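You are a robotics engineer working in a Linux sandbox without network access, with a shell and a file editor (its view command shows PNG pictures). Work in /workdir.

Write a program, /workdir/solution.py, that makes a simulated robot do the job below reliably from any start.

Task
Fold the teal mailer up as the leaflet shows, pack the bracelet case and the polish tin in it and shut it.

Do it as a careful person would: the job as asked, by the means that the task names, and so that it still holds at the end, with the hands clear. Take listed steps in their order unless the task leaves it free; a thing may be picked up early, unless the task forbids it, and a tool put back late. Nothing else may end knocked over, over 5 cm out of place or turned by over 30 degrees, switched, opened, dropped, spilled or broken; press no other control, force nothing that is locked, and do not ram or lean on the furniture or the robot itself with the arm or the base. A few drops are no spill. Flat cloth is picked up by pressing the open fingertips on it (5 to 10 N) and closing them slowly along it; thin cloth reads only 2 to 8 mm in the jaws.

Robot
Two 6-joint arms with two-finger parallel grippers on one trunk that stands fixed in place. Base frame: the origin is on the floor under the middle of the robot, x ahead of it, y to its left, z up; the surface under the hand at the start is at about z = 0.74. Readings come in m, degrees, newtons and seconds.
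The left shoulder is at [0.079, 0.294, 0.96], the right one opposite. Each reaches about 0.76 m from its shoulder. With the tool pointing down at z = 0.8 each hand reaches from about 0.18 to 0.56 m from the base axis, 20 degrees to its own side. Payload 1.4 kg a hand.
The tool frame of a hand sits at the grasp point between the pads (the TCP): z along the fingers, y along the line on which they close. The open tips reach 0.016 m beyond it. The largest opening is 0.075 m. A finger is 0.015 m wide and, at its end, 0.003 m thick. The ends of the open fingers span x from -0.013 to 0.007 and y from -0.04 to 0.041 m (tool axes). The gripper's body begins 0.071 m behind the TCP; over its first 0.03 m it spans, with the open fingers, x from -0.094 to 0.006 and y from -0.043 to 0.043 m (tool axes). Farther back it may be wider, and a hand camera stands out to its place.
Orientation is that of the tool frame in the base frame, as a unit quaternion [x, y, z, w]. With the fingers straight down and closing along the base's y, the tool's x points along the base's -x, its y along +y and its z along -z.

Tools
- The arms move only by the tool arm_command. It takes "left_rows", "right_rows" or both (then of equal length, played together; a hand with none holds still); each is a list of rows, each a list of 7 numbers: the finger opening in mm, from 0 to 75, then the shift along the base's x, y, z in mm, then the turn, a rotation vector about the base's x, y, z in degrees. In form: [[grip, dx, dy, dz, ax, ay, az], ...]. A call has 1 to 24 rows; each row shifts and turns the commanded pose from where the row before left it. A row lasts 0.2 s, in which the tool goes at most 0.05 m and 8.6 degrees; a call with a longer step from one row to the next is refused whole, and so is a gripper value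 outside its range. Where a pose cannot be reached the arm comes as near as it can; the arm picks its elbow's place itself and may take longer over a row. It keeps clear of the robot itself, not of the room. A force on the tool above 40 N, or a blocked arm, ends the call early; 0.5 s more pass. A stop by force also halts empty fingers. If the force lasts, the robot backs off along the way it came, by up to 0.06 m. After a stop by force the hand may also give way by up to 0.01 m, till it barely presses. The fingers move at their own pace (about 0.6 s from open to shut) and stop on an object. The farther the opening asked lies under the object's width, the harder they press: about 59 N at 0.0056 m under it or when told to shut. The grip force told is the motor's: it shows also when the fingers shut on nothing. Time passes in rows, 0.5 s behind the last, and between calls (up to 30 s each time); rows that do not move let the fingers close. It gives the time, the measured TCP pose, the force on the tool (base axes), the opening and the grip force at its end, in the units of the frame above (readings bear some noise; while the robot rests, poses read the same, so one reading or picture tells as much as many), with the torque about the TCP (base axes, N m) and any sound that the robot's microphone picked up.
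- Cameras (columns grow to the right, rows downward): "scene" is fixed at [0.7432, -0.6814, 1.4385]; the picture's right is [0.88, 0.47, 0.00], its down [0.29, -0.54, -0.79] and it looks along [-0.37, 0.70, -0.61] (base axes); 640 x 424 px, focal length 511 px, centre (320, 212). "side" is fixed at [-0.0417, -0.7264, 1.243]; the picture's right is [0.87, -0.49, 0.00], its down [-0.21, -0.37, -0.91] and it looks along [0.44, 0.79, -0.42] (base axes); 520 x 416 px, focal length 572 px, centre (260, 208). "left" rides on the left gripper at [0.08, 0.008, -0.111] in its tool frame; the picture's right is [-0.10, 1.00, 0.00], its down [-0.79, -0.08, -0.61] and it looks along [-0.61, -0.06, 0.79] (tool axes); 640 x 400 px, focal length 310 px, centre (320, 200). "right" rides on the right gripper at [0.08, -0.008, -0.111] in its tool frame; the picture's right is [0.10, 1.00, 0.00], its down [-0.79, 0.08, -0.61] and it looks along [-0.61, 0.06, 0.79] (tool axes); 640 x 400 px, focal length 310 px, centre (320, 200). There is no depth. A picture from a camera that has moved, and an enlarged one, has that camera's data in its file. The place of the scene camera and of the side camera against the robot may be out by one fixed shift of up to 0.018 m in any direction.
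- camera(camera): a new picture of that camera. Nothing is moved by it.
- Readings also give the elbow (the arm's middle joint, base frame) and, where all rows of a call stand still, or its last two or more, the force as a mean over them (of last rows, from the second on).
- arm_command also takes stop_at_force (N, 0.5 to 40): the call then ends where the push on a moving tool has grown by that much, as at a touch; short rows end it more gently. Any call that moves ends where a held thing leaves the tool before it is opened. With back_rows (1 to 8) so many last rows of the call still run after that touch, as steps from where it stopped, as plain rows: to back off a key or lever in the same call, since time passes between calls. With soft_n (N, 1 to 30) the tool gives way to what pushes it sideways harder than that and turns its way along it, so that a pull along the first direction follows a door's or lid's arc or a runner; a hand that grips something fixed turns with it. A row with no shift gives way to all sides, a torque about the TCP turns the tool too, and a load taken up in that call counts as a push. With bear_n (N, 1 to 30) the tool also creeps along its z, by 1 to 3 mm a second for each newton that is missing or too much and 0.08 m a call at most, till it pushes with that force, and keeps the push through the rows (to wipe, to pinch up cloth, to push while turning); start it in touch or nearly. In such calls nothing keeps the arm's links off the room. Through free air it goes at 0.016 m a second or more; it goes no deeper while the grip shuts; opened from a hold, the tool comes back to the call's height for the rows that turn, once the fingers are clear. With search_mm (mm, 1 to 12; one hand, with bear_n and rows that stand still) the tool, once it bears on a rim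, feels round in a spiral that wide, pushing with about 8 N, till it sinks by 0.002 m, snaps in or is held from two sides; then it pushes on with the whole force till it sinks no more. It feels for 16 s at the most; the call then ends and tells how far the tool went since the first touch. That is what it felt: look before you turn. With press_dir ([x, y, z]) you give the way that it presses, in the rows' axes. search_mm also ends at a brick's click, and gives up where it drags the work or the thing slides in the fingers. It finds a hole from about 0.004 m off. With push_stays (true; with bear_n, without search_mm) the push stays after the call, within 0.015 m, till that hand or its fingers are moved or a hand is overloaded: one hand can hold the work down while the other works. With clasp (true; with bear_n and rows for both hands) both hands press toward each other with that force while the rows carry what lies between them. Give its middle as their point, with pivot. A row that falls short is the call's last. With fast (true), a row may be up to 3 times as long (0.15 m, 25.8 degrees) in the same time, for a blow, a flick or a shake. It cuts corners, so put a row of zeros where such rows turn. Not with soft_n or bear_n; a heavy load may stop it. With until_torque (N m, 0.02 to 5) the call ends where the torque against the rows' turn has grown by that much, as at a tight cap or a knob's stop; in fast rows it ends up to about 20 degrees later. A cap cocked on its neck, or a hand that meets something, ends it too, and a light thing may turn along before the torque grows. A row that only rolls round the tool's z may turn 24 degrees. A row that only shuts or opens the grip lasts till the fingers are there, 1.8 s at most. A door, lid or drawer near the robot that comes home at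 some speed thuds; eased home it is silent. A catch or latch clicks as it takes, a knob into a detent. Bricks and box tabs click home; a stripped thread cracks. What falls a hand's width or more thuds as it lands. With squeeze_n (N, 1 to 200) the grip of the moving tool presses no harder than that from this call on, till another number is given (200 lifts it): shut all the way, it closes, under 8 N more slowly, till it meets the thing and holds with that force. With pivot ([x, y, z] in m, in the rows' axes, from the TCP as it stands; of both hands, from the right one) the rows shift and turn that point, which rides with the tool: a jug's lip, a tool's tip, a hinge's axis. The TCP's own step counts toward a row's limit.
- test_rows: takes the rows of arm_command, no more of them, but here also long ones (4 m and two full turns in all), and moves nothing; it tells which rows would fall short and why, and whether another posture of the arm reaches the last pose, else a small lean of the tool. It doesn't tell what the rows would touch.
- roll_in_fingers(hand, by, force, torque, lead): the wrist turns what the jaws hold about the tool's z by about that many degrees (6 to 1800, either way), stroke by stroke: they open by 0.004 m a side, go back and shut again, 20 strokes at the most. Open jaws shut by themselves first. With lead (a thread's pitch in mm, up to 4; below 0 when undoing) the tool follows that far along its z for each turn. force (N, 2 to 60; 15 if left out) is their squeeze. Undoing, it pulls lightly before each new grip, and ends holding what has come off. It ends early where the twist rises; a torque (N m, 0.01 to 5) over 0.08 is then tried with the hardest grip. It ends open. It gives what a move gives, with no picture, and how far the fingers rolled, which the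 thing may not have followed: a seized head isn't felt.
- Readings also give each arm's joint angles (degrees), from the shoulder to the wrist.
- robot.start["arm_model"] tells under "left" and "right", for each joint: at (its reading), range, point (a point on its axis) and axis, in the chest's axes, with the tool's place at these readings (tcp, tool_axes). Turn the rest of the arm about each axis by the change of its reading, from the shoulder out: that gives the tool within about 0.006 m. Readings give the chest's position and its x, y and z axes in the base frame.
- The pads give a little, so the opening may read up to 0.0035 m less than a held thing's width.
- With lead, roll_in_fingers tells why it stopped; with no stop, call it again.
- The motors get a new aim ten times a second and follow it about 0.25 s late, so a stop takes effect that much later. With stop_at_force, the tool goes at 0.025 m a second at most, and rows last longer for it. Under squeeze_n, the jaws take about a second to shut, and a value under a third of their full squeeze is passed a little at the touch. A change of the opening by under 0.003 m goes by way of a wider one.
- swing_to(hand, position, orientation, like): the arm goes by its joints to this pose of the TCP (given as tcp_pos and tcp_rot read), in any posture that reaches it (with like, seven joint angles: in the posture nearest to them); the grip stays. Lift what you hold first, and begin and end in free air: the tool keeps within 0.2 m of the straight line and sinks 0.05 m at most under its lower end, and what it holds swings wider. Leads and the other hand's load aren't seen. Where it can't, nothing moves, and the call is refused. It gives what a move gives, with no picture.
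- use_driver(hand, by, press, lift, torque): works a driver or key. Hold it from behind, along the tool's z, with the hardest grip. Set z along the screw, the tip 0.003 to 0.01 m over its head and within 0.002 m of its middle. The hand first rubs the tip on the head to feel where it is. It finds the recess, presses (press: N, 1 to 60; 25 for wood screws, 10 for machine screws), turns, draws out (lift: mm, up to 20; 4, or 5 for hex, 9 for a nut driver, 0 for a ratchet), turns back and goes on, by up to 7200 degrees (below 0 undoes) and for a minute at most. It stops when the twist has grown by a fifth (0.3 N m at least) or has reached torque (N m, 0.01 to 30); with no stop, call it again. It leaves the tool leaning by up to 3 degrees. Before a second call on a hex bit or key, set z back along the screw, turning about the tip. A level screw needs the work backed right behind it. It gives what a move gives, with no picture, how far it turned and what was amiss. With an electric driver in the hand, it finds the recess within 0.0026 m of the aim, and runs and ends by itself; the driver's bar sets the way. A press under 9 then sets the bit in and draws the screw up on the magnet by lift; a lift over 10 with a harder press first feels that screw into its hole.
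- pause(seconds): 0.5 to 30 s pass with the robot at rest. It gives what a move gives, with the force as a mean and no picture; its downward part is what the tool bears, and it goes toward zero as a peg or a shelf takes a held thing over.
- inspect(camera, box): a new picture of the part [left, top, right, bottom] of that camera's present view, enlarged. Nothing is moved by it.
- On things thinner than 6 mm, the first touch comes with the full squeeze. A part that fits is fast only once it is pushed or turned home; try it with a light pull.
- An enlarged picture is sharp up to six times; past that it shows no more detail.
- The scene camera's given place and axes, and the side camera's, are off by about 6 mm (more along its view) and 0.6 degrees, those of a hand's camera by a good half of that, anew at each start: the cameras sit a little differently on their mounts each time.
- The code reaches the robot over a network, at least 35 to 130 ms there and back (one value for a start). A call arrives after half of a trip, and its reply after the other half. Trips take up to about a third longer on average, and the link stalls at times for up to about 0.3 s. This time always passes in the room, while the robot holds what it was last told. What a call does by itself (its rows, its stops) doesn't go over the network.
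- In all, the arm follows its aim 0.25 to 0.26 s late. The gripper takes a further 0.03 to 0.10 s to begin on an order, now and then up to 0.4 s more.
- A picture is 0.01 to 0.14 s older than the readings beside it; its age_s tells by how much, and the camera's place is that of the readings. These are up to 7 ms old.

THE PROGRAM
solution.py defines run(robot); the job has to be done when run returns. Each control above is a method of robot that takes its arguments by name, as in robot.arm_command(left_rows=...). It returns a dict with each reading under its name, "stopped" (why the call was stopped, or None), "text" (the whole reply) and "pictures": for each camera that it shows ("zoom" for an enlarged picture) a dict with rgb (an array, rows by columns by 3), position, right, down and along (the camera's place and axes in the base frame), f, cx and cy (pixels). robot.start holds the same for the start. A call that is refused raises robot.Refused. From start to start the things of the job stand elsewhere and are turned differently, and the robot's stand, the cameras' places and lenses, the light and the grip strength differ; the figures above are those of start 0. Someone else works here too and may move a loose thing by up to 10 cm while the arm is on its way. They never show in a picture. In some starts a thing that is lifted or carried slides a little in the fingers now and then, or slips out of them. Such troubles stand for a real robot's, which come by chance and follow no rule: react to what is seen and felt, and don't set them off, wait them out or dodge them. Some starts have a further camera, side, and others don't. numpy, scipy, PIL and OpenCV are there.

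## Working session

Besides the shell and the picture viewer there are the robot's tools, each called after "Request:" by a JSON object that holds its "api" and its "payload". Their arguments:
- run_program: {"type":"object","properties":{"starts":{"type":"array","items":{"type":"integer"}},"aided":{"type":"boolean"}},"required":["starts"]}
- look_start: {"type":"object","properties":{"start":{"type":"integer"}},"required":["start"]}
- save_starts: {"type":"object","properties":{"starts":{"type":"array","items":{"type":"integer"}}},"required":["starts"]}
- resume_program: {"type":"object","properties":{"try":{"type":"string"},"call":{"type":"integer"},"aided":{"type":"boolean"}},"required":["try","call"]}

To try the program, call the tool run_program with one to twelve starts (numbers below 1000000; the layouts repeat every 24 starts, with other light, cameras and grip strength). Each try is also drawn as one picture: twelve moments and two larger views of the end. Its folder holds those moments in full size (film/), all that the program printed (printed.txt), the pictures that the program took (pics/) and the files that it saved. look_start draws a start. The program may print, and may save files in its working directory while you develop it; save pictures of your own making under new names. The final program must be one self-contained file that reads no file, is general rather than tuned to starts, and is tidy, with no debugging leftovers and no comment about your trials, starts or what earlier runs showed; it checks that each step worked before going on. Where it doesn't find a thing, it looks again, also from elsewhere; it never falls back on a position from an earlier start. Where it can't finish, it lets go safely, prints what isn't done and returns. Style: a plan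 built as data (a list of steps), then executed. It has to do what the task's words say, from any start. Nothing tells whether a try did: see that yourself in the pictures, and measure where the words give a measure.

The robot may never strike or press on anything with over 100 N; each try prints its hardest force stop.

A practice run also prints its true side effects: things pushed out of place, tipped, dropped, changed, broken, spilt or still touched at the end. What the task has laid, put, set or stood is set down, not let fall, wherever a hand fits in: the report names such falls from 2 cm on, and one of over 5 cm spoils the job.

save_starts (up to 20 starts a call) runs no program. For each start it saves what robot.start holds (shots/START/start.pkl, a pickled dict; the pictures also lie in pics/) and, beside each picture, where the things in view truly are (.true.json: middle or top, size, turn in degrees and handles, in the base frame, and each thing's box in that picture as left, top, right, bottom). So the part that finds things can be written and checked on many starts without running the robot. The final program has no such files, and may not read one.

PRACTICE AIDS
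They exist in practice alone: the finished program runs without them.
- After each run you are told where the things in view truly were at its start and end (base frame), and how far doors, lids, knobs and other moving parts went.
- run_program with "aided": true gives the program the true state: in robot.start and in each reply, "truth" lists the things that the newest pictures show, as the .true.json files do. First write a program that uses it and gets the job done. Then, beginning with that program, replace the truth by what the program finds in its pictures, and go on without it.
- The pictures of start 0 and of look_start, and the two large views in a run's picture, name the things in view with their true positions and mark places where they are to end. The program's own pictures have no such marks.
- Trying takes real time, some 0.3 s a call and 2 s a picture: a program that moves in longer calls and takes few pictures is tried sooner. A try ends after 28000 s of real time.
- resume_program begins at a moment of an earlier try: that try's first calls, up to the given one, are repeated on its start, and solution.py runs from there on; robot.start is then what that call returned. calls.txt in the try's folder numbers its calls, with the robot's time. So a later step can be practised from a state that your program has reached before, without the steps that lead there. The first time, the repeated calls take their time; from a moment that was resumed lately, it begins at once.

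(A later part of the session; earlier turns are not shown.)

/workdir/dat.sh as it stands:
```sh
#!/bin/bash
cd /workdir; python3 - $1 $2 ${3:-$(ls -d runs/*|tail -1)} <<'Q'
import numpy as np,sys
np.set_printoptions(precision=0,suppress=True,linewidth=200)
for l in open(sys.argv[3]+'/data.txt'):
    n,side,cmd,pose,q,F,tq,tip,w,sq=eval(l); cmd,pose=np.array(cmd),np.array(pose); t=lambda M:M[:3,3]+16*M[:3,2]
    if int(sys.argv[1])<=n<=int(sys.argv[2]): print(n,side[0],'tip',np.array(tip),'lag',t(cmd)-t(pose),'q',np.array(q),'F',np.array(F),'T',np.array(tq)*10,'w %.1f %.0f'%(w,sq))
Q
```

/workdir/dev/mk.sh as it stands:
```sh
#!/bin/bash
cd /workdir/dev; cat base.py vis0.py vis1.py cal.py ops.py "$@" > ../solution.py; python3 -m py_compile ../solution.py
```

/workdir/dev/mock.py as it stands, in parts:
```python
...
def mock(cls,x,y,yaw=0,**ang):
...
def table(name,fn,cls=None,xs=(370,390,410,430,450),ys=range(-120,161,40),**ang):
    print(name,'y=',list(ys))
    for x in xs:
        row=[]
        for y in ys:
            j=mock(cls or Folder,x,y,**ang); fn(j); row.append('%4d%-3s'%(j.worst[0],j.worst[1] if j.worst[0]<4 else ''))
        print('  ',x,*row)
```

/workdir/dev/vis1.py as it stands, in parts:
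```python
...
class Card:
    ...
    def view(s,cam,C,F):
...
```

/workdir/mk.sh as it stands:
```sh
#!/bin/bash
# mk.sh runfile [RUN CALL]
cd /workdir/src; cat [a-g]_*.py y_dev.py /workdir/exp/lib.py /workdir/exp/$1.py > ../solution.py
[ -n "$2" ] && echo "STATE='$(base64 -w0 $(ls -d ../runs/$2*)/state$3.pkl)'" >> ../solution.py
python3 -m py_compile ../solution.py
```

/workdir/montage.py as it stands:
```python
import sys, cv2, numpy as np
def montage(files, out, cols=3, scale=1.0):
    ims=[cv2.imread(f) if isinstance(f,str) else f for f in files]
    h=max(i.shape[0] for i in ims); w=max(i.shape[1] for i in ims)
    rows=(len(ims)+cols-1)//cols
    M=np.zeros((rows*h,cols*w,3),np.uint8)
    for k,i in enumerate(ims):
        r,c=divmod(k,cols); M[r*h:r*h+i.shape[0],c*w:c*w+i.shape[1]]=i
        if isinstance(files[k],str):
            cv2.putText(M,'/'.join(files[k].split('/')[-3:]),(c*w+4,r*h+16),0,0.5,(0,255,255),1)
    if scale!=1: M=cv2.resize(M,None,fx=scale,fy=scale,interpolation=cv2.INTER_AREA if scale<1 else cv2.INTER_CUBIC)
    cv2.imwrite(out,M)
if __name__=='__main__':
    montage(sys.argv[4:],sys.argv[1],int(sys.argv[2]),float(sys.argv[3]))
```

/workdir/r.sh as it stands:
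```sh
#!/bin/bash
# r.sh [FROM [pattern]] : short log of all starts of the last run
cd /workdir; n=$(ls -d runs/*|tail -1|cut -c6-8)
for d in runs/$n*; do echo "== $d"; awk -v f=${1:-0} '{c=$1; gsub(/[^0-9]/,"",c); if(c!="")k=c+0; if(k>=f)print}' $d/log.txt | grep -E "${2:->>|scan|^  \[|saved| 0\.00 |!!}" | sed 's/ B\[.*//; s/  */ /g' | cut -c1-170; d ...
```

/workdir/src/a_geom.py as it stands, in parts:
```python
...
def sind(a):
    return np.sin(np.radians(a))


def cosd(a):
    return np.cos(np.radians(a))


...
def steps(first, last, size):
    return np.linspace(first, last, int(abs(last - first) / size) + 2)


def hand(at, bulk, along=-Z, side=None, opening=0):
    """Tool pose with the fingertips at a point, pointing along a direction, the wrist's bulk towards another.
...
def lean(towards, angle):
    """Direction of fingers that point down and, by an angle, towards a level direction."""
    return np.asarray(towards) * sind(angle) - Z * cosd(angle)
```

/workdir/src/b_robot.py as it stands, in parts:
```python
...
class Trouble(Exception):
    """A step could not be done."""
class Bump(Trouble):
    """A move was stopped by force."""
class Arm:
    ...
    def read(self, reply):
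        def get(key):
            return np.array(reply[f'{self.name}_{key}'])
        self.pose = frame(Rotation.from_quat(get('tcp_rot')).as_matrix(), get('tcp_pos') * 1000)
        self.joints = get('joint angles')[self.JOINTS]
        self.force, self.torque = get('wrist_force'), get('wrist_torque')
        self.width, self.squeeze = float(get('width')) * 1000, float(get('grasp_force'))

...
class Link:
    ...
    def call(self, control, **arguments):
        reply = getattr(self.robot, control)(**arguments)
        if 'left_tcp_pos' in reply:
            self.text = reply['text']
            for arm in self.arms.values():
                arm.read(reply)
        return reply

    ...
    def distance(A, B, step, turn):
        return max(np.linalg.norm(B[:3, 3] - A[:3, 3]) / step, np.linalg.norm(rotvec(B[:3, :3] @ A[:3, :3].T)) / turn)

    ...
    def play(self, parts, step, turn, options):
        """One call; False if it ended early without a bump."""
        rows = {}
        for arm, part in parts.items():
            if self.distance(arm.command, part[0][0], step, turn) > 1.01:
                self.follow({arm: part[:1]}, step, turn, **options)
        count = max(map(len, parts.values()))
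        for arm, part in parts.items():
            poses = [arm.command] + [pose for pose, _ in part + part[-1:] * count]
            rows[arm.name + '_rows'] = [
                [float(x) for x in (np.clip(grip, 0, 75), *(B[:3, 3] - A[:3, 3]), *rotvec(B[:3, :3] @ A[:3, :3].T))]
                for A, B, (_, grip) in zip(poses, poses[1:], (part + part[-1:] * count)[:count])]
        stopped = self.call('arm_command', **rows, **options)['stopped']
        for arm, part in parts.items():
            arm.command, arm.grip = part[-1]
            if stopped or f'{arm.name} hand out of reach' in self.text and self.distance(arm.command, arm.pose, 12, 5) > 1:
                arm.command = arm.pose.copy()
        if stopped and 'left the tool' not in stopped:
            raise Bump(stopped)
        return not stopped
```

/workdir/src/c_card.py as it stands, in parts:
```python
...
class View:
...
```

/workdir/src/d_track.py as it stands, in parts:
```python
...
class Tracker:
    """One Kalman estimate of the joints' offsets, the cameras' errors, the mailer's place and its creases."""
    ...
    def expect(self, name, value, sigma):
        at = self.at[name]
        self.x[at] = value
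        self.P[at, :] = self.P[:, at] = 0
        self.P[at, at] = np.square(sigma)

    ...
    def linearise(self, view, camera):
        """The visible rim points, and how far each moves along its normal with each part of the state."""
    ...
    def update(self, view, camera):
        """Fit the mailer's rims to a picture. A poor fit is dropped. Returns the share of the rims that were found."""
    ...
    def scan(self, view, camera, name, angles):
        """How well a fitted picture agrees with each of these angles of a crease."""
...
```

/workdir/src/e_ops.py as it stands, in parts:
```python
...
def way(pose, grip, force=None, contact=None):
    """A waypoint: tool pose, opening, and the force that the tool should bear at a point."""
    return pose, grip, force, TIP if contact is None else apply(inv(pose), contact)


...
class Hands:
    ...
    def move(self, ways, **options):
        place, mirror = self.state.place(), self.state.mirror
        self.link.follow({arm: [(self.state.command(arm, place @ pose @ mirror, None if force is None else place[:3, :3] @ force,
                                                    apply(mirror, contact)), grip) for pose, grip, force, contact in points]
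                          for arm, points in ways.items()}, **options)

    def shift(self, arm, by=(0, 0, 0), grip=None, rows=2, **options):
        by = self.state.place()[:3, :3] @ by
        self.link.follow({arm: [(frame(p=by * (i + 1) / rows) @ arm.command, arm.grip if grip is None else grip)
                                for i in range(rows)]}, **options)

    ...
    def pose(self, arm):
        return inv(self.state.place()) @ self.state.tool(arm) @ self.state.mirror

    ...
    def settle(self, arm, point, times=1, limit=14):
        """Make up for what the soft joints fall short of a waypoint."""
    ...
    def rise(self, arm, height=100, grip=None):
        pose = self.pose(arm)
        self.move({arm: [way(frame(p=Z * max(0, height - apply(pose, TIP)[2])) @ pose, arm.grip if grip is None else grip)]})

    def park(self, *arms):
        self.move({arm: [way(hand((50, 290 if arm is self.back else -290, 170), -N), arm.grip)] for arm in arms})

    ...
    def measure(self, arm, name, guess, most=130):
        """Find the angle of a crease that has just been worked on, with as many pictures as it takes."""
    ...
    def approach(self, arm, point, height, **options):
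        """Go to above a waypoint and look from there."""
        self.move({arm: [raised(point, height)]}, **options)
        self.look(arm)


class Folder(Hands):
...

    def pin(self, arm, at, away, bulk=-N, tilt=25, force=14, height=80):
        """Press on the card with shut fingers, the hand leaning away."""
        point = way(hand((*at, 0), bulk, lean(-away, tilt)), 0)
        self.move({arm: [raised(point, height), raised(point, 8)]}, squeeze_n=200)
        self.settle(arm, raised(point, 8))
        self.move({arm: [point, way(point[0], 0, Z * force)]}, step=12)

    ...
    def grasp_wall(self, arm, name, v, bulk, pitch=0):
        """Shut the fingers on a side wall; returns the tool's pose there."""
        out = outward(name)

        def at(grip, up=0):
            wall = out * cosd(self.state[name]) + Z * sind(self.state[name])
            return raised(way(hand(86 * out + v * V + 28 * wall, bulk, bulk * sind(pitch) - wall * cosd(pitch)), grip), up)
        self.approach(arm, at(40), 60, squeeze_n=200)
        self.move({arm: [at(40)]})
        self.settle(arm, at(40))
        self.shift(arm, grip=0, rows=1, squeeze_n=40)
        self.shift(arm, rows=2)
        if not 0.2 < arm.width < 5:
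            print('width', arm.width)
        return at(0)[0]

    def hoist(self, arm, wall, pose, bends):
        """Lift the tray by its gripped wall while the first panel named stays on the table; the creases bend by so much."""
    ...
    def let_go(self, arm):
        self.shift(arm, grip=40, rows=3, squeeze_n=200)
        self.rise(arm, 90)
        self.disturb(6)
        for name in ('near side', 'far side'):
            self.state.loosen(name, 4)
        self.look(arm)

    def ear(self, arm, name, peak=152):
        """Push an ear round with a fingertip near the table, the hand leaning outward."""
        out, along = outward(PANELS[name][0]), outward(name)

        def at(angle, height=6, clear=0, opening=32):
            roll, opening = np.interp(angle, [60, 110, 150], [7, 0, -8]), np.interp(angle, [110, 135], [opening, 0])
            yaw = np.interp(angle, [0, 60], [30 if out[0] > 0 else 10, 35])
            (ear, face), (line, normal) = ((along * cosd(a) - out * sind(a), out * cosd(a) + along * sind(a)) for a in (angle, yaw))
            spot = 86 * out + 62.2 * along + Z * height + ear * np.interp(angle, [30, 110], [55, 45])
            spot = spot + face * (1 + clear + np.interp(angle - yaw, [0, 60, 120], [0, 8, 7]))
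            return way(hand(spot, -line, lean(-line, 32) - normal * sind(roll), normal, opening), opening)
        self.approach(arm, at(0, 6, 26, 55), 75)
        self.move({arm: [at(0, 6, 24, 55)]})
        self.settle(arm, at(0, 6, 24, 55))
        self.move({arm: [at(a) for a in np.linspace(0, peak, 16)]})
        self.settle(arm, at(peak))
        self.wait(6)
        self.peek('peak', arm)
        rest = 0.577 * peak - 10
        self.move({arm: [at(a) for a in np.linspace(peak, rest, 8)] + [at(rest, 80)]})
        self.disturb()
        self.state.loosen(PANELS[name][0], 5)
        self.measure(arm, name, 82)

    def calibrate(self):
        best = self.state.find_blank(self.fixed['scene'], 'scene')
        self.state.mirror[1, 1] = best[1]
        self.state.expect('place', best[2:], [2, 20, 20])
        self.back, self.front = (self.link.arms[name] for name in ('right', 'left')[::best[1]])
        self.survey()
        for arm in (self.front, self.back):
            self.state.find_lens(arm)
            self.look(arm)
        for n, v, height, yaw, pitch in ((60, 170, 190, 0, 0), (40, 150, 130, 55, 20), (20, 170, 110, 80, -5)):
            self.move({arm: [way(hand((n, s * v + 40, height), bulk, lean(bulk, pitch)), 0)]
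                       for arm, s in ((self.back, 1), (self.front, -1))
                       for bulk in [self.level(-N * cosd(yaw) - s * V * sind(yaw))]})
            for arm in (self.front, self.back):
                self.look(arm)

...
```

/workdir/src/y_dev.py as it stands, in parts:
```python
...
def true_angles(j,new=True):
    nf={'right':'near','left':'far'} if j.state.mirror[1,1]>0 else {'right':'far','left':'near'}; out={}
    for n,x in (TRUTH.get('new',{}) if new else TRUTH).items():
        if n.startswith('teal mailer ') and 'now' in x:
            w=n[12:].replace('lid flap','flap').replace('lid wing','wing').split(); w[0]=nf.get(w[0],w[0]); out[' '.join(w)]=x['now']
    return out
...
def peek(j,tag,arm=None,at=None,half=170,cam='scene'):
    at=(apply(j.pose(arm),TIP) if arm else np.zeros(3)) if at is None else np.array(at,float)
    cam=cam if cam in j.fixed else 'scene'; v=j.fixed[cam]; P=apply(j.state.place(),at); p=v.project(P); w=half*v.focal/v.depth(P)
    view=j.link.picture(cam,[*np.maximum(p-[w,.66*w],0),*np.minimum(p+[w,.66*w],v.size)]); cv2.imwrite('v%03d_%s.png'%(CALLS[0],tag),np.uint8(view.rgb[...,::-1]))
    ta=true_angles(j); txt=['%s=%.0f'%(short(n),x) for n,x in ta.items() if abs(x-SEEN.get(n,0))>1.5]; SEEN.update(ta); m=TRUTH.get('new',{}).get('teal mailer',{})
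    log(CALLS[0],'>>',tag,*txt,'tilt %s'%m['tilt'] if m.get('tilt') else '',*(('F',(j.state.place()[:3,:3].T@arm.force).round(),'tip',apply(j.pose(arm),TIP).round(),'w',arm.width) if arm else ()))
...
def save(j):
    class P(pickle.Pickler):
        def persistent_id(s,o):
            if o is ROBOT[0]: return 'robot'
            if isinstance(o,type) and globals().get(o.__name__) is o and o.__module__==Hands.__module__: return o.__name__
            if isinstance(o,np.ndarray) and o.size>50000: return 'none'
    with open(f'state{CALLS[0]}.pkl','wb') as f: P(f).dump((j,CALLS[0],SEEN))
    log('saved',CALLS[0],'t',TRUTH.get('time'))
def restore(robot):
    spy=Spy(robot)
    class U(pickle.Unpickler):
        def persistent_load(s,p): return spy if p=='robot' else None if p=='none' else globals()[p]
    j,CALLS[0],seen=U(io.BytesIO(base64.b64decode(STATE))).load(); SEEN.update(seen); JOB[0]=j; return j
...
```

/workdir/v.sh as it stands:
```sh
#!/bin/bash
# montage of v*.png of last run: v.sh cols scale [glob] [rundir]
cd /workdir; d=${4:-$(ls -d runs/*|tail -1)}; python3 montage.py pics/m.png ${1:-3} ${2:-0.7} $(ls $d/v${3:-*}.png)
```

```bash
cd /workdir && grep -E "^  \[" runs/042_start9/log.txt | head -8 | cut -c1-260; ./dat.sh 0 24 runs/042_start9 | cut -c1-130
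```

```text
  [6] right hand out of reach, approached as far as the arm can: row 11 (row 11: joint 4 at its end (1 is at the shoulder); short by 0.024 m and 0.0 degrees)
  [15] right hand out of reach, approached as far as the arm can: row 2 (row 2: joint 4 at its end (1 is at the shoulder); short by 0.005 m and 7.0 degrees)
  [16] right hand out of reach, approached as far as the arm can: row 2 (row 2: joint 4 at its end (1 is at the shoulder); short by 0.011 m and 5.0 degrees)
  [17] right hand out of reach, approached as far as the arm can: row 2 (row 2: joint 4 at its end (1 is at the shoulder); short by 0.016 m and 8.0 degrees)
  [24] left hand out of reach, approached as far as the arm can: row 1 (row 1: joint 4 at its end (1 is at the shoulder); short by 0.021 m and 3.0 degrees)
6 l tip [ 60. 210. 189.] lag [ 0. -0.  1.] q [28. 34. 70. 77. 91. 29.] F [-6.  2. -2.] T [-0. -0. -0.] w 0.4 44
6 r tip [  82. -142.  196.] lag [16. 19. -6.] q [10. 48. 45. 88. 91.  9.] F [-6. -1. -2.] T [ 0. -1.  0.] w 0.0 46
9 l tip [ 40. 189. 128.] lag [-0.  1.  2.] q [ 29.  24.  98.  41.  82. -24.] F [ 2. -2.  0.] T [1. 0. 0.] w 0.4 44
9 r tip [  40. -110.  125.] lag [-0.  0.  5.] q [ 13.  36.  80.  50.  77. -40.] F [3. 1. 2.] T [-0.  0. -1.] w 0.0 46
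12 l tip [ 19. 211. 111.] lag [-0. -1. -1.] q [ 33.  44.  71.  69.  94. -46.] F [-7.  4. -1.] T [-0. -1.  1.] w 0.4 44
12 r tip [  20. -130.  109.] lag [-0. -0.  1.] q [ 18.  62.  38.  82.  94. -61.] F [ 2.  1. -0.] T [ 1. -0. -0.] w 0.0 46
15 l tip [ 16. 203. 107.] lag [  21.  -18. -101.] q [ 30.  47.  67.  70.  90. -35.] F [-4.  2.  0.] T [-0. -0. -1.] w 0.4 44
15 r tip [  18. -123.  106.] lag [ 11.  23. -98.] q [ 18.  66.  30.  87.  92. -56.] F [-6. -2.  0.] T [0. 0. 1.] w 0.0 46
16 l tip [ 16. 203.  85.] lag [  21.  -18. -103.] q [ 30.  48.  70.  66.  90. -35.] F [ 3. -2.  2.] T [0. 0. 0.] w 0.4 44
16 r tip [  18. -123.   94.] lag [  11.   23. -110.] q [ 17.  70.  25.  88.  90. -51.] F [-3. -1. -0.] T [-1. -0.  0.] w 0.0 46
17 l tip [ 22. 216.  81.] lag [-24.  21. -98.] q [ 30.  45.  76.  63.  90. -38.] F [ 6. -4. -1.] T [0. 0. 1.] w 0.4 43
17 r tip [  20. -118.   78.] lag [-130.   53.  -94.] q [ 16.  72.  23.  88.  87. -45.] F [4. 0. 0.] T [-1.  0.  0.] w 0.0 46
18 l tip [  0. 179.  80.] lag [-24.  22. -97.] q [ 29.  38.  88.  58.  90. -39.] F [ 2. -2. -1.] T [-0. -0.  0.] w 0.4 44
18 r tip [  -1. -106.   74.] lag [-0.  3.  4.] q [ 28.  40.  86.  58.  87. -33.] F [ 3.  2. -1.] T [-1.  0.  0.] w 0.0 46
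19 l tip [ -0. 180.  81.] lag [-24.  21. -98.] q [ 29.  38.  88.  58.  90. -39.] F [ 1. -2. -0.] T [0. 0. 0.] w 0.4 44
19 r tip [  -0. -105.   74.] lag [-0.  2.  4.] q [ 28.  40.  86.  58.  87. -33.] F [ 1.  1. -0.] T [-0.  0.  0.] w 0.0 46
20 l tip [-24. 160. 104.] lag [ -25.   19. -100.] q [ 30.  42.  75.  66.  90. -38.] F [-2.  2.  0.] T [ 0. -0.  0.] w 0.4 44
20 r tip [  -0. -105.    5.] lag [-0. -0. -0.] q [ 15.  42. 104.  30.  70.  16.] F [1. 0. 1.] T [-0.  0.  0.] w 0.0 46
21 l tip [-23. 161. 195.] lag [-25.  18. -96.] q [ 30.  42.  56.  87.  90. -39.] F [-0. -1. -1.] T [-0. -1.  0.] w 0.4 44
21 r tip [   2. -106.   94.] lag [2. 1. 6.] q [15. 31. 98. 47. 70. 16.] F [-1.  0. -2.] T [ 0. -1. -0.] w 0.0 46
24 l tip [-19. 170. 201.] lag [-70. 120. -31.] q [ 30.  40.  57.  88.  92. -38.] F [-5.  2. -2.] T [-0. -0.  0.] w 0.4 44
```

```bash
cd /workdir && python3 - <<'E'
import re
p='src/e_ops.py'; s=open(p).read()
old=s[s.index("        def at(angle, height=6, clear=0, opening=32):"):s.index("        self.approach(arm, at(0, 6, 26, 55), 75)")]
new='''        def at(angle, height=6, clear=0, opening=32, push=0):
            roll, yaw = np.interp(angle, [60, 110], [7, 0]), np.interp(angle, [0, 60], [30 if out[0] > 0 else 10, 35])
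            (ear, face), (line, normal) = ((along * cosd(a) - out * sind(a), out * cosd(a) + along * sind(a)) for a in (angle, yaw))
            spot = 86 * out + 62.2 * along + Z * height + ear * np.interp(angle, [30, 110], [55, 45])
            spot = spot + face * (1 + clear + np.interp(angle - yaw, [0, 60, 120], [0, 8, 7]))
            return way(hand(spot, -line, lean(-line, 32) - normal * sind(roll), normal, opening), opening, face * push)
'''
s=s.replace(old,new)
s=s.replace("self.move({arm: [at(a) for a in np.linspace(0, peak, 16)]})","self.move({arm: [at(a, push=np.interp(a, [0, 10, 80, 130], [0, 5, 4, 1])) for a in np.linspace(0, peak, 16)]})")
s=s.replace("    def calibrate(self):",'''    def roll_in(self, arm, holder):
        """Sweep the front wall up, roll the inner wall over the ears and pinch the two together."""
        def tool(at, roll, opening):
            return way(hand(at, -N, lean(V, roll), V, opening), opening)

        def rising(angle, clear=0):
            under = np.interp(angle, [60, 85], [1, 0])
            rim = -64.5 * V + (Z * sind(angle) - V * cosd(angle)) * (101 + 17 * under)
            return tool(rim + 18 * under * lean(V, 38) - (3 + under + clear) * lean(V, 128), 30 + 8 * under, 0)

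        def rolling(angle):
            roll = np.interp(angle, [100, 160], [30, 0])
            at = -62 * V + 57 * Z + 42 * lean(V, 180 - angle) + lean(V, 270 - angle) * np.interp(angle, [0, 90], [5.5, 3])
            return tool(at, roll, np.clip((at[1] + 65.5) / cosd(roll), 0, 75) * (angle > 20))
        angle = self.state['front wall']
        self.approach(arm, rising(angle, 15), 50, squeeze_n=200)
        angle = self.state['front wall']
        self.move({arm: [rising(angle, 15)]})
        self.settle(arm, rising(angle, 15))
        self.peek('under', arm)
        self.move({arm: [rising(a) for a in steps(angle, 55, 7)]})
        self.peek('55', arm)
        self.move({arm: [rising(a) for a in steps(55, 90, 7)]})
        self.peek('90', arm)
        self.move({arm: [rolling(a) for a in steps(0, 45, 10)]})
        self.peek('r45', arm)
        self.move({arm: [rolling(a) for a in steps(45, 90, 10)]})
        self.peek('r90', arm)
        self.rise(holder, 110)
        self.park(holder)
        self.peek('alone', arm)
        self.move({arm: [rolling(a) for a in steps(90, 135, 9)]})
        self.peek('r135', arm)
        self.move({arm: [rolling(a) for a in steps(135, 180, 9)]})
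        self.peek('r180', arm)
        self.shift(arm, grip=0, rows=1)
        self.peek('shut', arm)
        self.shift(arm, grip=25, rows=3)
        self.rise(arm, 90)
        self.peek('done', arm)

    def calibrate(self):''')
open(p,'w').write(s)
p='src/b_robot.py'; s=open(p).read()
old=s[s.index("        stopped = self.call('arm_command'"):]
new='''        stopped = self.call('arm_command', **rows, **options)['stopped']
        short = 'out of reach' in self.text
        for arm, part in parts.items():
            arm.command, arm.grip = part[-1]
            if stopped or short and self.distance(arm.command, arm.pose, 12, 5) > 1:
                arm.command = arm.pose.copy()
        if stopped and 'left the tool' not in stopped:
            raise Bump(stopped)
        return not stopped
'''
s=s.replace(old,new); open(p,'w').write(s)
E
cat > dev/m2.py <<'E'
exec(open('/workdir/dev/mock.py').read())
k=dict(ys=range(-40,121,40))
def tip(j,pitch=-10):
    p=j.grasp_wall(j.front,'near side',-10,V,pitch); j.hoist(j.front,'near side',p,{'front wall':45})
table('tip',tip,near_side=75,**k)
table('pin',lambda j:j.pin(j.back,(0,20),V,-V,38),**k)
table('roll',lambda j:j.roll_in(j.front,j.back),front_wall=20,**k)
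E
python3 dev/m2.py
```

```text
tip y= [-40, 0, 40, 80, 120]
   370    1l3    -5l3   -11l3   -16l3   -19l3 
   390    4      -2l3    -8l3   -12l3   -15l3 
   410    7       0l3    -4l3    -8l3   -10l3 
   430   11       4       0l3    -4l3    -6l3 
   450   14       8       3l3     0l3    -1l3 
pin y= [-40, 0, 40, 80, 120]
   370   17      22      27      35      43   
   390   22      27      33      40      48   
   410   28      32      38      45      44   
   430   34      38      44      46      37   
   450   40      45      47      40      30   
roll y= [-40, 0, 40, 80, 120]
   370    9       9       9       9       9   
   390    9       9       9       9       9   
   410    9       9       9       9       9   
   430    8       9       9       9       9   
   450   -6l3     9       9       9       9   
```

```bash
cd /workdir && cat > dev/m2.py <<'E'
exec(open('/workdir/dev/mock.py').read())
k=dict(ys=range(-40,121,40),xs=(370,400,430),near_side=75,far_side=75)
def tip(j,a,side,v,bulk,pitch):
    p=j.grasp_wall(a,side,v,bulk,pitch); j.hoist(a,side,p,{'front wall':45})
table('F far',lambda j:tip(j,j.front,'far side',-10,V,-10),**k)
table('F far -V',lambda j:tip(j,j.front,'far side',10,-V,20),**k)
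table('B near',lambda j:tip(j,j.back,'near side',10,-V,20),**k)
table('B far',lambda j:tip(j,j.back,'far side',10,-V,20),**k)
E
python3 dev/m2.py
```

```text
F far y= [-40, 0, 40, 80, 120]
   370  -99lX   -99lX   -99lX   -99lX   -99lX 
   400  -99lX   -99lX   -99lX   -99lX   -99lX 
   430  -99lX   -99lX   -99lX   -99lX   -99lX 
F far -V y= [-40, 0, 40, 80, 120]
   370  -99lX   -99lX   -99lX   -99lX   -99lX 
   400  -99lX   -99lX   -99lX   -99lX   -99lX 
   430  -99lX   -99lX   -99lX   -99lX   -99lX 
B near y= [-40, 0, 40, 80, 120]
   370    2r3     2r4   -99rX   -99rX   -99rX 
   400    7       0r4   -99rX   -99rX   -99rX 
   430    9      -2r4   -99rX   -99rX   -99rX 
B far y= [-40, 0, 40, 80, 120]
   370  -99rX   -99rX   -99rX   -99rX   -99rX 
   400  -99rX   -99rX   -99rX   -99rX   -99rX 
   430  -99rX   -99rX   -99rX   -99rX   -99rX 
```

```bash
cd /workdir && cat > dev/m2.py <<'E'
exec(open('/workdir/dev/mock.py').read())
k=dict(ys=range(-40,121,40),xs=(370,400,430),near_side=90,far_side=90)
def tip(j,a,side,v,bulk,pitch):
    p=j.grasp_wall(a,side,v,bulk,pitch); j.hoist(a,side,p,{'front wall':45})
table('F near',lambda j:tip(j,j.front,'near side',-10,V,-10),**k)
table('F near',lambda j:tip(j,j.front,'near side',10,V,-20),**k)
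table('F far',lambda j:tip(j,j.front,'far side',-10,V,0),**k)
table('F far',lambda j:tip(j,j.front,'far side',-10,V,15),**k)
table('B near',lambda j:tip(j,j.back,'near side',10,-V,30),**k)
E
python3 dev/m2.py
```

```text
F near y= [-40, 0, 40, 80, 120]
   370    9       6       1l3    -1l3    -3l3 
   400    5      12       8       5       4   
   430    0l4    10      15      12      11   
F near y= [-40, 0, 40, 80, 120]
   370  -99lX    -1l4     7       6       2l3 
   400  -99lX    -5l4     4      11       9   
   430  -99lX   -13l4     1l4     9      15   
F far y= [-40, 0, 40, 80, 120]
   370  -99lX   -11l3    10      16      20   
   400  -99lX   -99lX   -10l3     9      15   
   430  -99lX   -99lX   -99lX   -86l3     6   
F far y= [-40, 0, 40, 80, 120]
   370    8      23      21      20      20   
   400  -99lX     7      20      20      20   
   430  -99lX   -99lX     0l3    14      19   
B near y= [-40, 0, 40, 80, 120]
   370    7       3r4   -99rX   -99rX   -99rX 
   400    9       0r4   -99rX   -99rX   -99rX 
   430    5      -8r4   -99rX   -99rX   -99rX 
```

```bash
cd /workdir && python3 - <<'E'
p='src/e_ops.py'; s=open(p).read()
old=s[s.index("        def at(grip, up=0):"):s.index("        self.approach(arm, at(40), 60, squeeze_n=200)")]
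new='''        def at(grip, angle=None):
            angle = self.state[name] if angle is None else angle
            return way(hand((86 + 40 * cosd(angle)) * out + v * V + 28 * Z, bulk, lean(bulk, pitch)), grip)
'''
s=s.replace(old,new)
s=s.replace("""        if not 0.2 < arm.width < 5:
            print('width', arm.width)
        return at(0)[0]
""","""        if not 0.2 < arm.width < 5:
            raise Trouble(f'the fingers did not take the {name}')
        return at(0, 90)[0]
""")
open(p,'w').write(s)
E
cat > exp/b.py <<'E'
def run(robot):
    j=restore(robot); a,h=j.front,j.back
    j.park(h)
    p=j.grasp_wall(a,'near side',-10,V,-10); j.hoist(a,'near side',p,{'front wall':45}); j.let_go(a); j.measure(a,'front wall',20,50); save(j)
    j.move({a:[way(hand((0,-220,150),-N,lean(V,30)),0)]})
    j.pin(h,(0,20),V,-V,38,height=100); save(j)
    j.roll_in(a,h); save(j)
E
./mk.sh b 043_start8 173
```

```text
(no output)
```

Request:
{"api": "resume_program", "payload": {"try": "043_start8", "call": 173, "aided": true}}

```text
start 8: the program crashed; ended at 316 s after 22 calls; force stops 1, the hardest at 40 N; side effects: post mailer is still touched; picture: runs/044_start8/film.png
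truly, at the start (base frame, m): teal mailer middle [0.421, 0.046, 0.741], turned 167.0 degrees; bracelet case middle [0.548, 0.357, 0.748], turned -2.0 degrees; teal mailer inside top [0.421, 0.045, 0.742], turned 167.0 degrees; polish tin middle [0.363, -0.313, 0.748], turned 94.0 degrees; teal mailer right front ear middle [0.331, 0.161, 0.741], turned to -0.0 degrees (shut 90.0, open 0.0); teal mailer right lid wing middle [0.277, -0.111, 0.741], turned to 0.0 degrees (shut 90.0, open 0.0); teal mailer right back ear middle [0.289, -0.017, 0.741], turned to 0.0 degrees (shut 90.0, open 0.0); teal mailer right side middle [0.309, 0.072, 0.741], turned to -0.0 degrees (shut 90.0, open 0.0); teal mailer lid middle [0.379, -0.132, 0.741], turned to -0.0 degrees (shut 90.0, open 0.0); teal mailer back wall middle [0.399, -0.045, 0.741], turned to -0.0 degrees (shut 90.0, open 0.0); teal mailer front wall middle [0.442, 0.137, 0.741], turned to -0.0 degrees (shut 90.0, open 0.0); teal mailer wall top middle [0.449, 0.167, 0.741], turned to -0.0 degrees (shut 90.0, open 0.0); teal mailer inner wall middle [0.456, 0.196, 0.741], turned to -0.0 degrees (shut 90.0, open 0.0); teal mailer lid flap middle [0.359, -0.215, 0.741], turned to -0.0 degrees (shut 90.0, open 0.0); teal mailer left lid wing middle [0.479, -0.159, 0.741], turned to 0.0 degrees (shut 90.0, open 0.0); teal mailer left back ear middle [0.511, -0.069, 0.741], turned to 0.0 degrees (shut 90.0, open 0.0)
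truly, at the end (base frame, m): teal mailer middle [0.423, 0.043, 0.741], turned 175.0 degrees; bracelet case middle [0.548, 0.357, 0.748], turned -2.0 degrees; teal mailer inside top [0.423, 0.042, 0.742], turned 175.0 degrees; polish tin middle [0.363, -0.313, 0.748], turned 94.0 degrees; teal mailer back wall middle [0.415, -0.05, 0.741], turned to 0.0 degrees (shut 90.0, open 0.0); teal mailer left back ear middle [0.484, -0.027, 0.777], turned to 85.7 degrees (shut 90.0, open 0.0); teal mailer right back ear middle [0.359, -0.016, 0.771], turned to 84.7 degrees (shut 90.0, open 0.0); teal mailer left side middle [0.518, 0.034, 0.768], turned to 72.0 degrees (shut 90.0, open 0.0); teal mailer right side middle [0.336, 0.051, 0.77], turned to 86.8 degrees (shut 90.0, open 0.0); teal mailer right front ear middle [0.371, 0.111, 0.771], turned to 88.7 degrees (shut 90.0, open 0.0); teal mailer left front ear middle [0.496, 0.103, 0.777], turned to 81.8 degrees (shut 90.0, open 0.0); teal mailer front wall middle [0.432, 0.134, 0.751], turned to 19.9 degrees (shut 90.0, open 0.0); teal mailer lid middle [0.406, -0.139, 0.741], turned to -0.0 degrees (shut 90.0, open 0.0); teal mailer inner wall middle [0.437, 0.191, 0.772], turned to 0.2 degrees (shut 90.0, open 0.0); teal mailer wall top middle [0.435, 0.163, 0.761], turned to 0.6 degrees (shut 90.0, open 0.0); teal mailer left lid wing middle [0.509, -0.152, 0.744], turned to 9.2 degrees (shut 90.0, open 0.0)
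truly, parts that move: teal mailer right front ear turns from 90 (shut) to 0 (open) degrees: -0 at the start, -0 to 89.6 on the way, 88.7 at the end; teal mailer right lid wing turns from 90 (shut) to 0 (open) degrees: 0 at the start, 0 to 0.2 on the way, 0.2 at the end; teal mailer right back ear turns from 90 (shut) to 0 (open) degrees: 0 at the start, -0.5 to 145.1 on the way, 84.7 at the end; teal mailer right side turns from 90 (shut) to 0 (open) degrees: -0 at the start, -0 to 91.5 on the way, 86.8 at the end; teal mailer lid turns from 90 (shut) to 0 (open) degrees: -0 at the start, -0.6 to 0.2 on the way, -0 at the end; teal mailer back wall turns from 90 (shut) to 0 (open) degrees: -0 at the start, -2.1 to 0.1 on the way, 0 at the end; teal mailer front wall turns from 90 (shut) to 0 (open) degrees: -0 at the start, -0.1 to 44.1 on the way, 19.9 at the end; teal mailer wall top turns from 90 (shut) to 0 (open) degrees: -0 at the start, -0 to 1 on the way, 0.6 at the end
Traceback (most recent call last):
  File "solution.py", line 1036, in run
    j.pin(h,(0,20),V,-V,38,height=100); save(j)
    ~~~~~^^^^^^^^^^^^^^^^^^^^^^^^^^^^^
  File "solution.py", line 728, in pin
    self.move({arm: [point, way(point[0], 0, Z * force)]}, step=12)
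    ~~~~~~~~~^^^^^^^^^^^^^^^^^^^^^^^^^^^^^^^^^^^^^^^^^^^^^^^^^^^^^^
  File "solution.py", line 641, in move
    self.link.follow({arm: [(self.state.command(arm, place @ pose @ mirror, None if force is None else place[:3, :3] @ force,
    ~~~~~~~~~~~~~~~~^^^^^^^^^^^^^^^^^^^^^^^^^^^^^^^^^^^^^^^^^^^^^^^^^^^^^^^^^^^^^^^^^^^^^^^^^^^^^^^^^^^^^^^^^^^^^^^^^^^^^^^^^
  File "solution.py", line 167, in follow
    if self.play(parts, step, turn, options):
       ~~~~~~~~~^^^^^^^^^^^^^^^^^^^^^^^^^^^^
  File "solution.py", line 952, in play
    try: return _play(s,parts,*a)
                ~~~~~^^^^^^^^^^^^
  File "solution.py", line 207, in play
    raise Bump(stopped)
<run_path>.Bump: stopped in row 6 (right hand): the force on the tool passed its limit at 40 N (the readings are from after the stop); the commanded pose is now the measured one
```

```bash
cd /workdir; ./r.sh 0 . ; ./v.sh 4 0.5
```

```text
== runs/044_start8
176 left 0.86
183 >> hoisted ns=91 fw=44 bw=-2 tilt 44 F [-2. 1. 2.] tip [ 86. -47. 58.] w 1.0
187 left 0.78 bw=-0/-0~0 ns=87/87~0
188 left 0.78
 scan fw 7.5 true 21.4 margin 0.5
189 scene 0.92
 scan fw 12.5 true 21.4 margin 1.2
190 side 0.79
 scan fw 20.0 true 21.4 margin 5.5
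191 right 0.90
 scan fw 42.5 true 21.4 margin 1.3
saved 191 t 303.2
 [195] stopped in row 6 (right hand): the force on the tool passed its limit at 40 N (the readings are from after the stop); the commanded pose is now the measured one
```

View /workdir/pics/m.png

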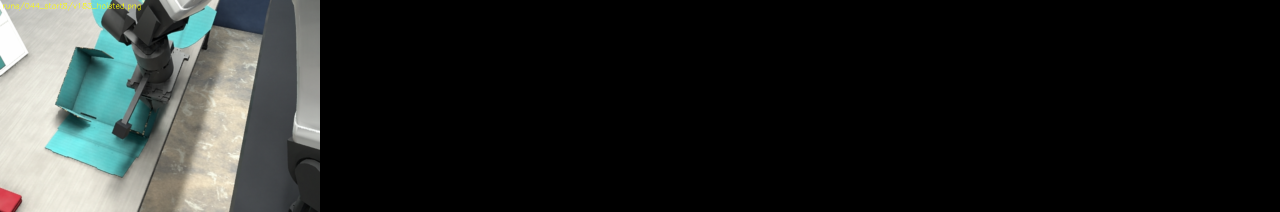

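```bash
cd /workdir && ./dat.sh 191 196 | cut -c1-140; python3 montage.py pics/m.png 3 0.66 runs/044_start8/o18[89]*.png runs/044_start8/o19*.png $(ls runs/044_start8/film/* | tail -2)
```

```text
192 l tip [   0. -222.  149.] lag [ 0. -2.  1.] q [ -6.  33.  83.  65.  58. -10.] F [4. 1. 0.] T [ 0.  0. -0.] w 0.0 41
193 r tip [-5. 20. 14.] lag [-5.  0. -6.] q [ 33.  44. 102.   9.  60. -45.] F [-2. -2.  4.] T [-1.  1. -0.] w 0.0 38
194 r tip [-5. 19. 13.] lag [-10.  -1. -11.] q [ 33.  44. 103.   8.  60. -45.] F [ 2. -1.  7.] T [-1.  0. -0.] w 0.0 38
195 r tip [-15.  10.  14.] lag [-20. -27. -66.] q [ 33.  44. 102.   4.  59. -45.] F [2. 1. 0.] T [-0.  0.  0.] w 0.0 38
```

View /workdir/pics/m.png

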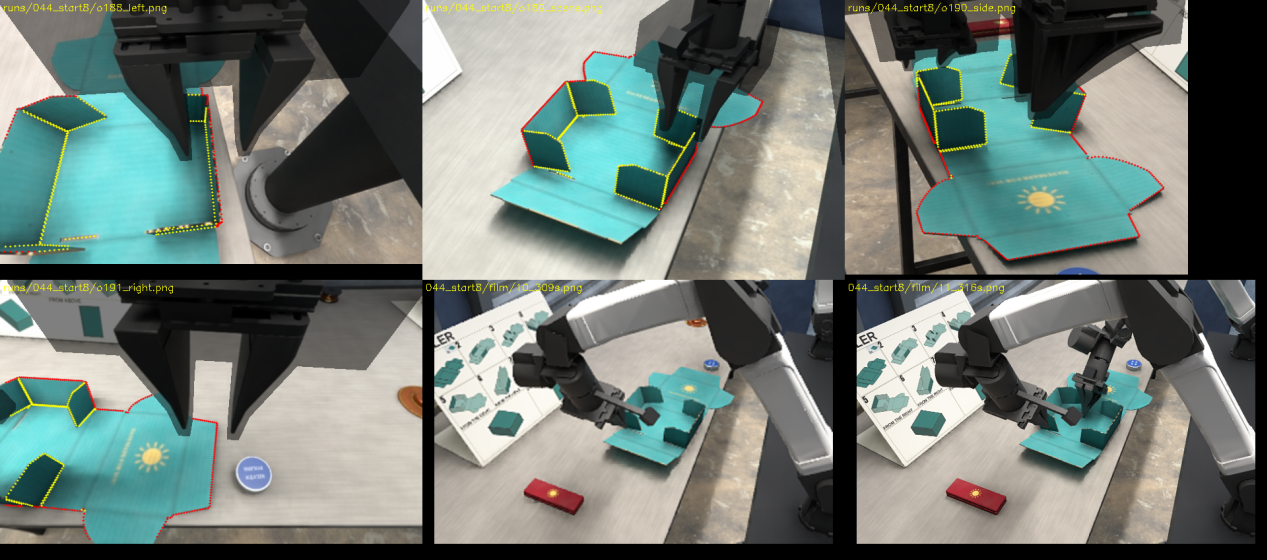

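```bash
cd /workdir && (./dat.sh 35 37 runs/042_start8; ./dat.sh 48 50 runs/042_start8;./dat.sh 62 65 runs/042_start8; ./dat.sh 103 105 runs/042_start8; ./dat.sh 129 131 runs/043_start8) | cut -c1-120; python3 - <<'E'
import cv2,glob
f=sorted(glob.glob('/workdir/runs/044_start8/film/*'))[-1]; print(f); im=cv2.imread(f); print(im.shape)
cv2.imwrite('/workdir/pics/m.png',cv2.resize(im[40:260,260:520],None,fx=3,fy=3,interpolation=cv2.INTER_CUBIC))
E
ls runs/044_start8 runs/044_start8/film
```

```text
35 r tip [-9. 94.  8.] lag [-3.  2. -4.] q [21. 46. 98. 26. 66. 26.] F [ 4.  0. -0.] T [-0.  0.  0.] w 0.0 39
36 r tip [-10.  96.   4.] lag [  4. -19. -55.] q [21. 47. 97. 25. 65. 25.] F [-6. -5. 23.] T [-1.  0. -0.] w 0.0 40
37 l tip [114. -43.  48.] lag [ 2. -1.  2.] q [ 46.  20. 122.  27.  80. -44.] F [ 2. -0. -0.] T [ 0.  0. -0.] w 74.4 0
48 r tip [-103.   57.   13.] lag [-3.  3. -5.] q [ 26.  59.  67.  42.  67. -59.] F [3. 2. 1.] T [-0.  1. -0.] w 0.0 39
49 r tip [-101.   56.   11.] lag [-5.  3. -9.] q [ 27.  59.  68.  41.  67. -59.] F [4. 0. 2.] T [ 0. -0.  1.] w 0.0 39
50 r tip [-102.   56.    8.] lag [ -4.  -7. -71.] q [ 27.  60.  67.  41.  68. -57.] F [-12.  -8.  24.] T [ 0. -0.  2.] w
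62 r tip [-101.   58.   57.] lag [1. 2. 3.] q [ 26.  55.  64.  49.  67. -57.] F [-1. -0. -1.] T [ 0. -0.  0.] w 0.0 39
63 r tip [-98. 197.  12.] lag [-2.  2. -4.] q [ 11.  48.  88.  38.  64. -76.] F [-3.  0.  2.] T [-0.  1. -0.] w 0.0 39
64 r tip [-98. 196.  10.] lag [-4.  3. -6.] q [ 11.  48.  88.  37.  64. -75.] F [ 0. -1.  2.] T [-1.  0. -0.] w 0.0 39
65 r tip [-99. 197.   6.] lag [ -6.  -6. -55.] q [ 11.  48.  89.  36.  65. -74.] F [-5. -2. 24.] T [-1.  0.  0.] w 0.0 4
103 r tip [ 8. 89. 12.] lag [-2. -1. -4.] q [ 23.  45. 100.  25.  67.  28.] F [-1. -0.  1.] T [ 0.  1. -0.] w 0.0 39
104 r tip [10. 90.  8.] lag [-2. -0. -4.] q [ 23.  45. 100.  25.  67.  28.] F [ 0. -0.  1.] T [-0.  0. -0.] w 0.0 40
105 r tip [10. 90.  5.] lag [  4. -21. -54.] q [ 23.  46. 101.  24.  66.  27.] F [-5. -6. 25.] T [-1. -0.  0.] w 0.0 40
129 l tip [  9. -91.  10.] lag [-1. -1. -2.] q [ 15.  42. 101.  25.  64.  14.] F [-1.  0.  2.] T [1. 0. 0.] w 0.2 41
130 l tip [  9. -90.   7.] lag [-2. -2. -1.] q [ 15.  42. 102.  25.  64.  14.] F [0. 1. 2.] T [ 0.  0. -0.] w 0.2 42
131 l tip [ 10. -93.  -5.] lag [  8.  20. -54.] q [ 15.  45. 100.  25.  64.  14.] F [-3.  3. 25.] T [2. 3. 0.] w 0.2 41
/workdir/runs/044_start8/film/11_316s.png
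(400, 640, 3)
runs/044_start8:
calls.txt
data.txt
film
film.png
log.txt
o176_left.png
o187_left.png
o188_left.png
o189_scene.png
o190_side.png
o191_right.png
pics
printed.txt
solution.py
state191.pkl
v183_hoisted.png

runs/044_start8/film:
00_218s.png
01_230s.png
02_230s.png
03_249s.png
04_262s.png
05_262s.png
06_276s.png
07_276s.png
08_293s.png
09_309s.png
10_309s.png
11_316s.png
```

View /workdir/pics/m.png

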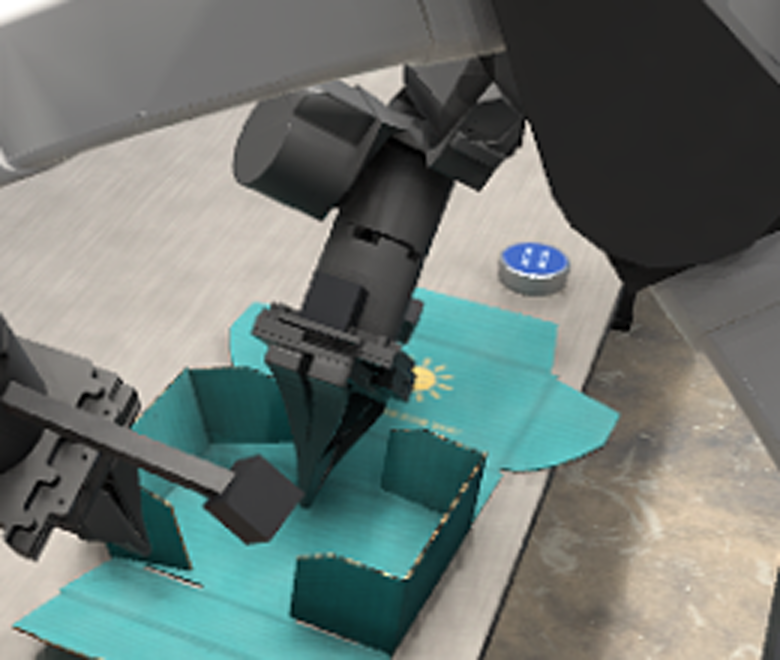

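```bash
cd /workdir; ls runs/044_start8/pics | tail -8; cat > dev/off2.py <<'E'
import pickle,glob,os,sys,json,io
for f in sorted(glob.glob('/workdir/src/[a-g]_*.py')): exec(open(f).read())
np.set_printoptions(precision=1,suppress=True,linewidth=200)
def load(run,call):
    class U(pickle.Unpickler):
        def persistent_load(s,p): return None if p in('robot','none') else globals()[p]
    return U(open(f'/workdir/runs/{run}/state{call}.pkl','rb')).load()[0]
def pic(path):
    d=json.load(open(path[:-4]+'.json')); d['rgb']=cv2.imread(path)[...,::-1]; v=View(d); v.given=v.pose; return v
def draw(s,view,camera,out):
    i,p,n,o,J=s.linearise(view,camera); im=np.uint8(view.rgb[...,::-1]).copy()
    for q,f in zip(p,o): cv2.circle(im,tuple(np.int32(q*8)),7,(0,0,255) if f else (0,255,255),-1,cv2.LINE_AA,3)
    cv2.imwrite(out,im)
E
cat > dev/t4.py <<'E'
exec(open('/workdir/dev/off2.py').read())
j=load('044_start8',191); s=j.state; fs=sorted(glob.glob('/workdir/runs/044_start8/pics/*.png'))[-4:]; print(fs)
for f,c in zip(fs,('left','scene','side','right')):
    v=pic(f); s.expect('front wall',20,99); s.update(v,c); print(c,s.scan(v,c,'front wall',np.arange(0,50,2.5)).round())
    s.expect('front wall',21,1); draw(s,v,c,f'/workdir/pics/t_{c}.png')
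E
python3 dev/t4.py
```

```text
223_left.json
223_left.png
224_zoom.json
224_zoom.png
225_zoom.json
225_zoom.png
226_right.json
226_right.png
['/workdir/runs/044_start8/pics/223_left.png', '/workdir/runs/044_start8/pics/224_zoom.png', '/workdir/runs/044_start8/pics/225_zoom.png', '/workdir/runs/044_start8/pics/226_right.png']
left [129. 129. 130. 130. 129. 129. 129. 129. 129. 129. 129. 129. 129. 128. 128. 128. 128. 130. 129. 130.]
scene [188. 188. 189. 198. 207. 214. 207. 207. 213. 213. 212. 195. 190. 193. 187. 186. 199. 201. 185. 179.]
side [174. 177. 186. 190. 191. 189. 188. 190. 190. 188. 187. 186. 186. 197. 198. 198. 198. 198. 198. 198.]
right [186. 186. 186. 186. 186. 186. 186. 186. 186. 186. 186. 186. 186. 193. 193. 193. 193. 193. 193. 193.]
```

View /workdir/pics/t_scene.png

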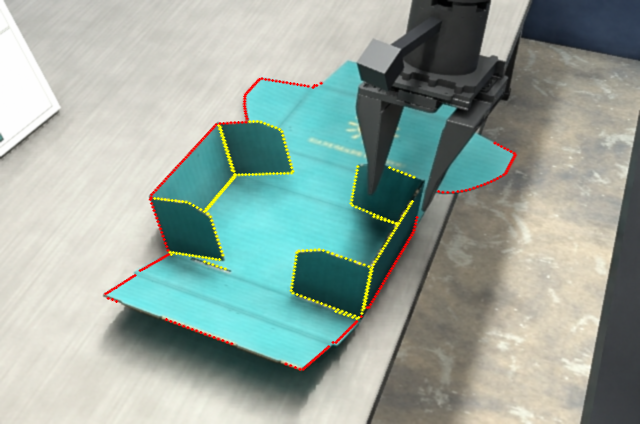

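```bash
cd /workdir && cat >> src/y_dev.py <<'E'

_scan=Tracker.scan
def scan(s,view,camera,name,angles):
    j=JOB[0]; r=j.link.robot; j.link.robot=None
    keep={k:getattr(view,k) for k in('pose','given','focal','centre','size')}
    pickle.dump((dict(x=s.x,P=s.P,pivot=s.pivot,mirror=s.mirror),{n:a.__dict__ for n,a in s.link.arms.items()},keep,cv2.imencode('.png',np.uint8(view.rgb+.5))[1],camera,name,true_angles(j,False)),open('scan%03d.pkl'%CALLS[0],'wb'))
    j.link.robot=r; return _scan(s,view,camera,name,angles)
Tracker.scan=scan
E
sed -i 's/tilt=25, force=14, height=80/tilt=25, force=11, height=80/' src/e_ops.py
cat > exp/b.py <<'E'
def run(robot):
    j=restore(robot); a,h=j.front,j.back; j.state.expect('front wall',20,4)
    j.move({a:[way(hand((0,-220,150),-N,lean(V,30)),0)]})
    j.pin(h,(0,18),V,-V,33,force=9,height=100); j.peek('pin',h); save(j)
    j.roll_in(a,h); save(j)
E
./mk.sh b 044_start8 191
```

```text
(no output)
```

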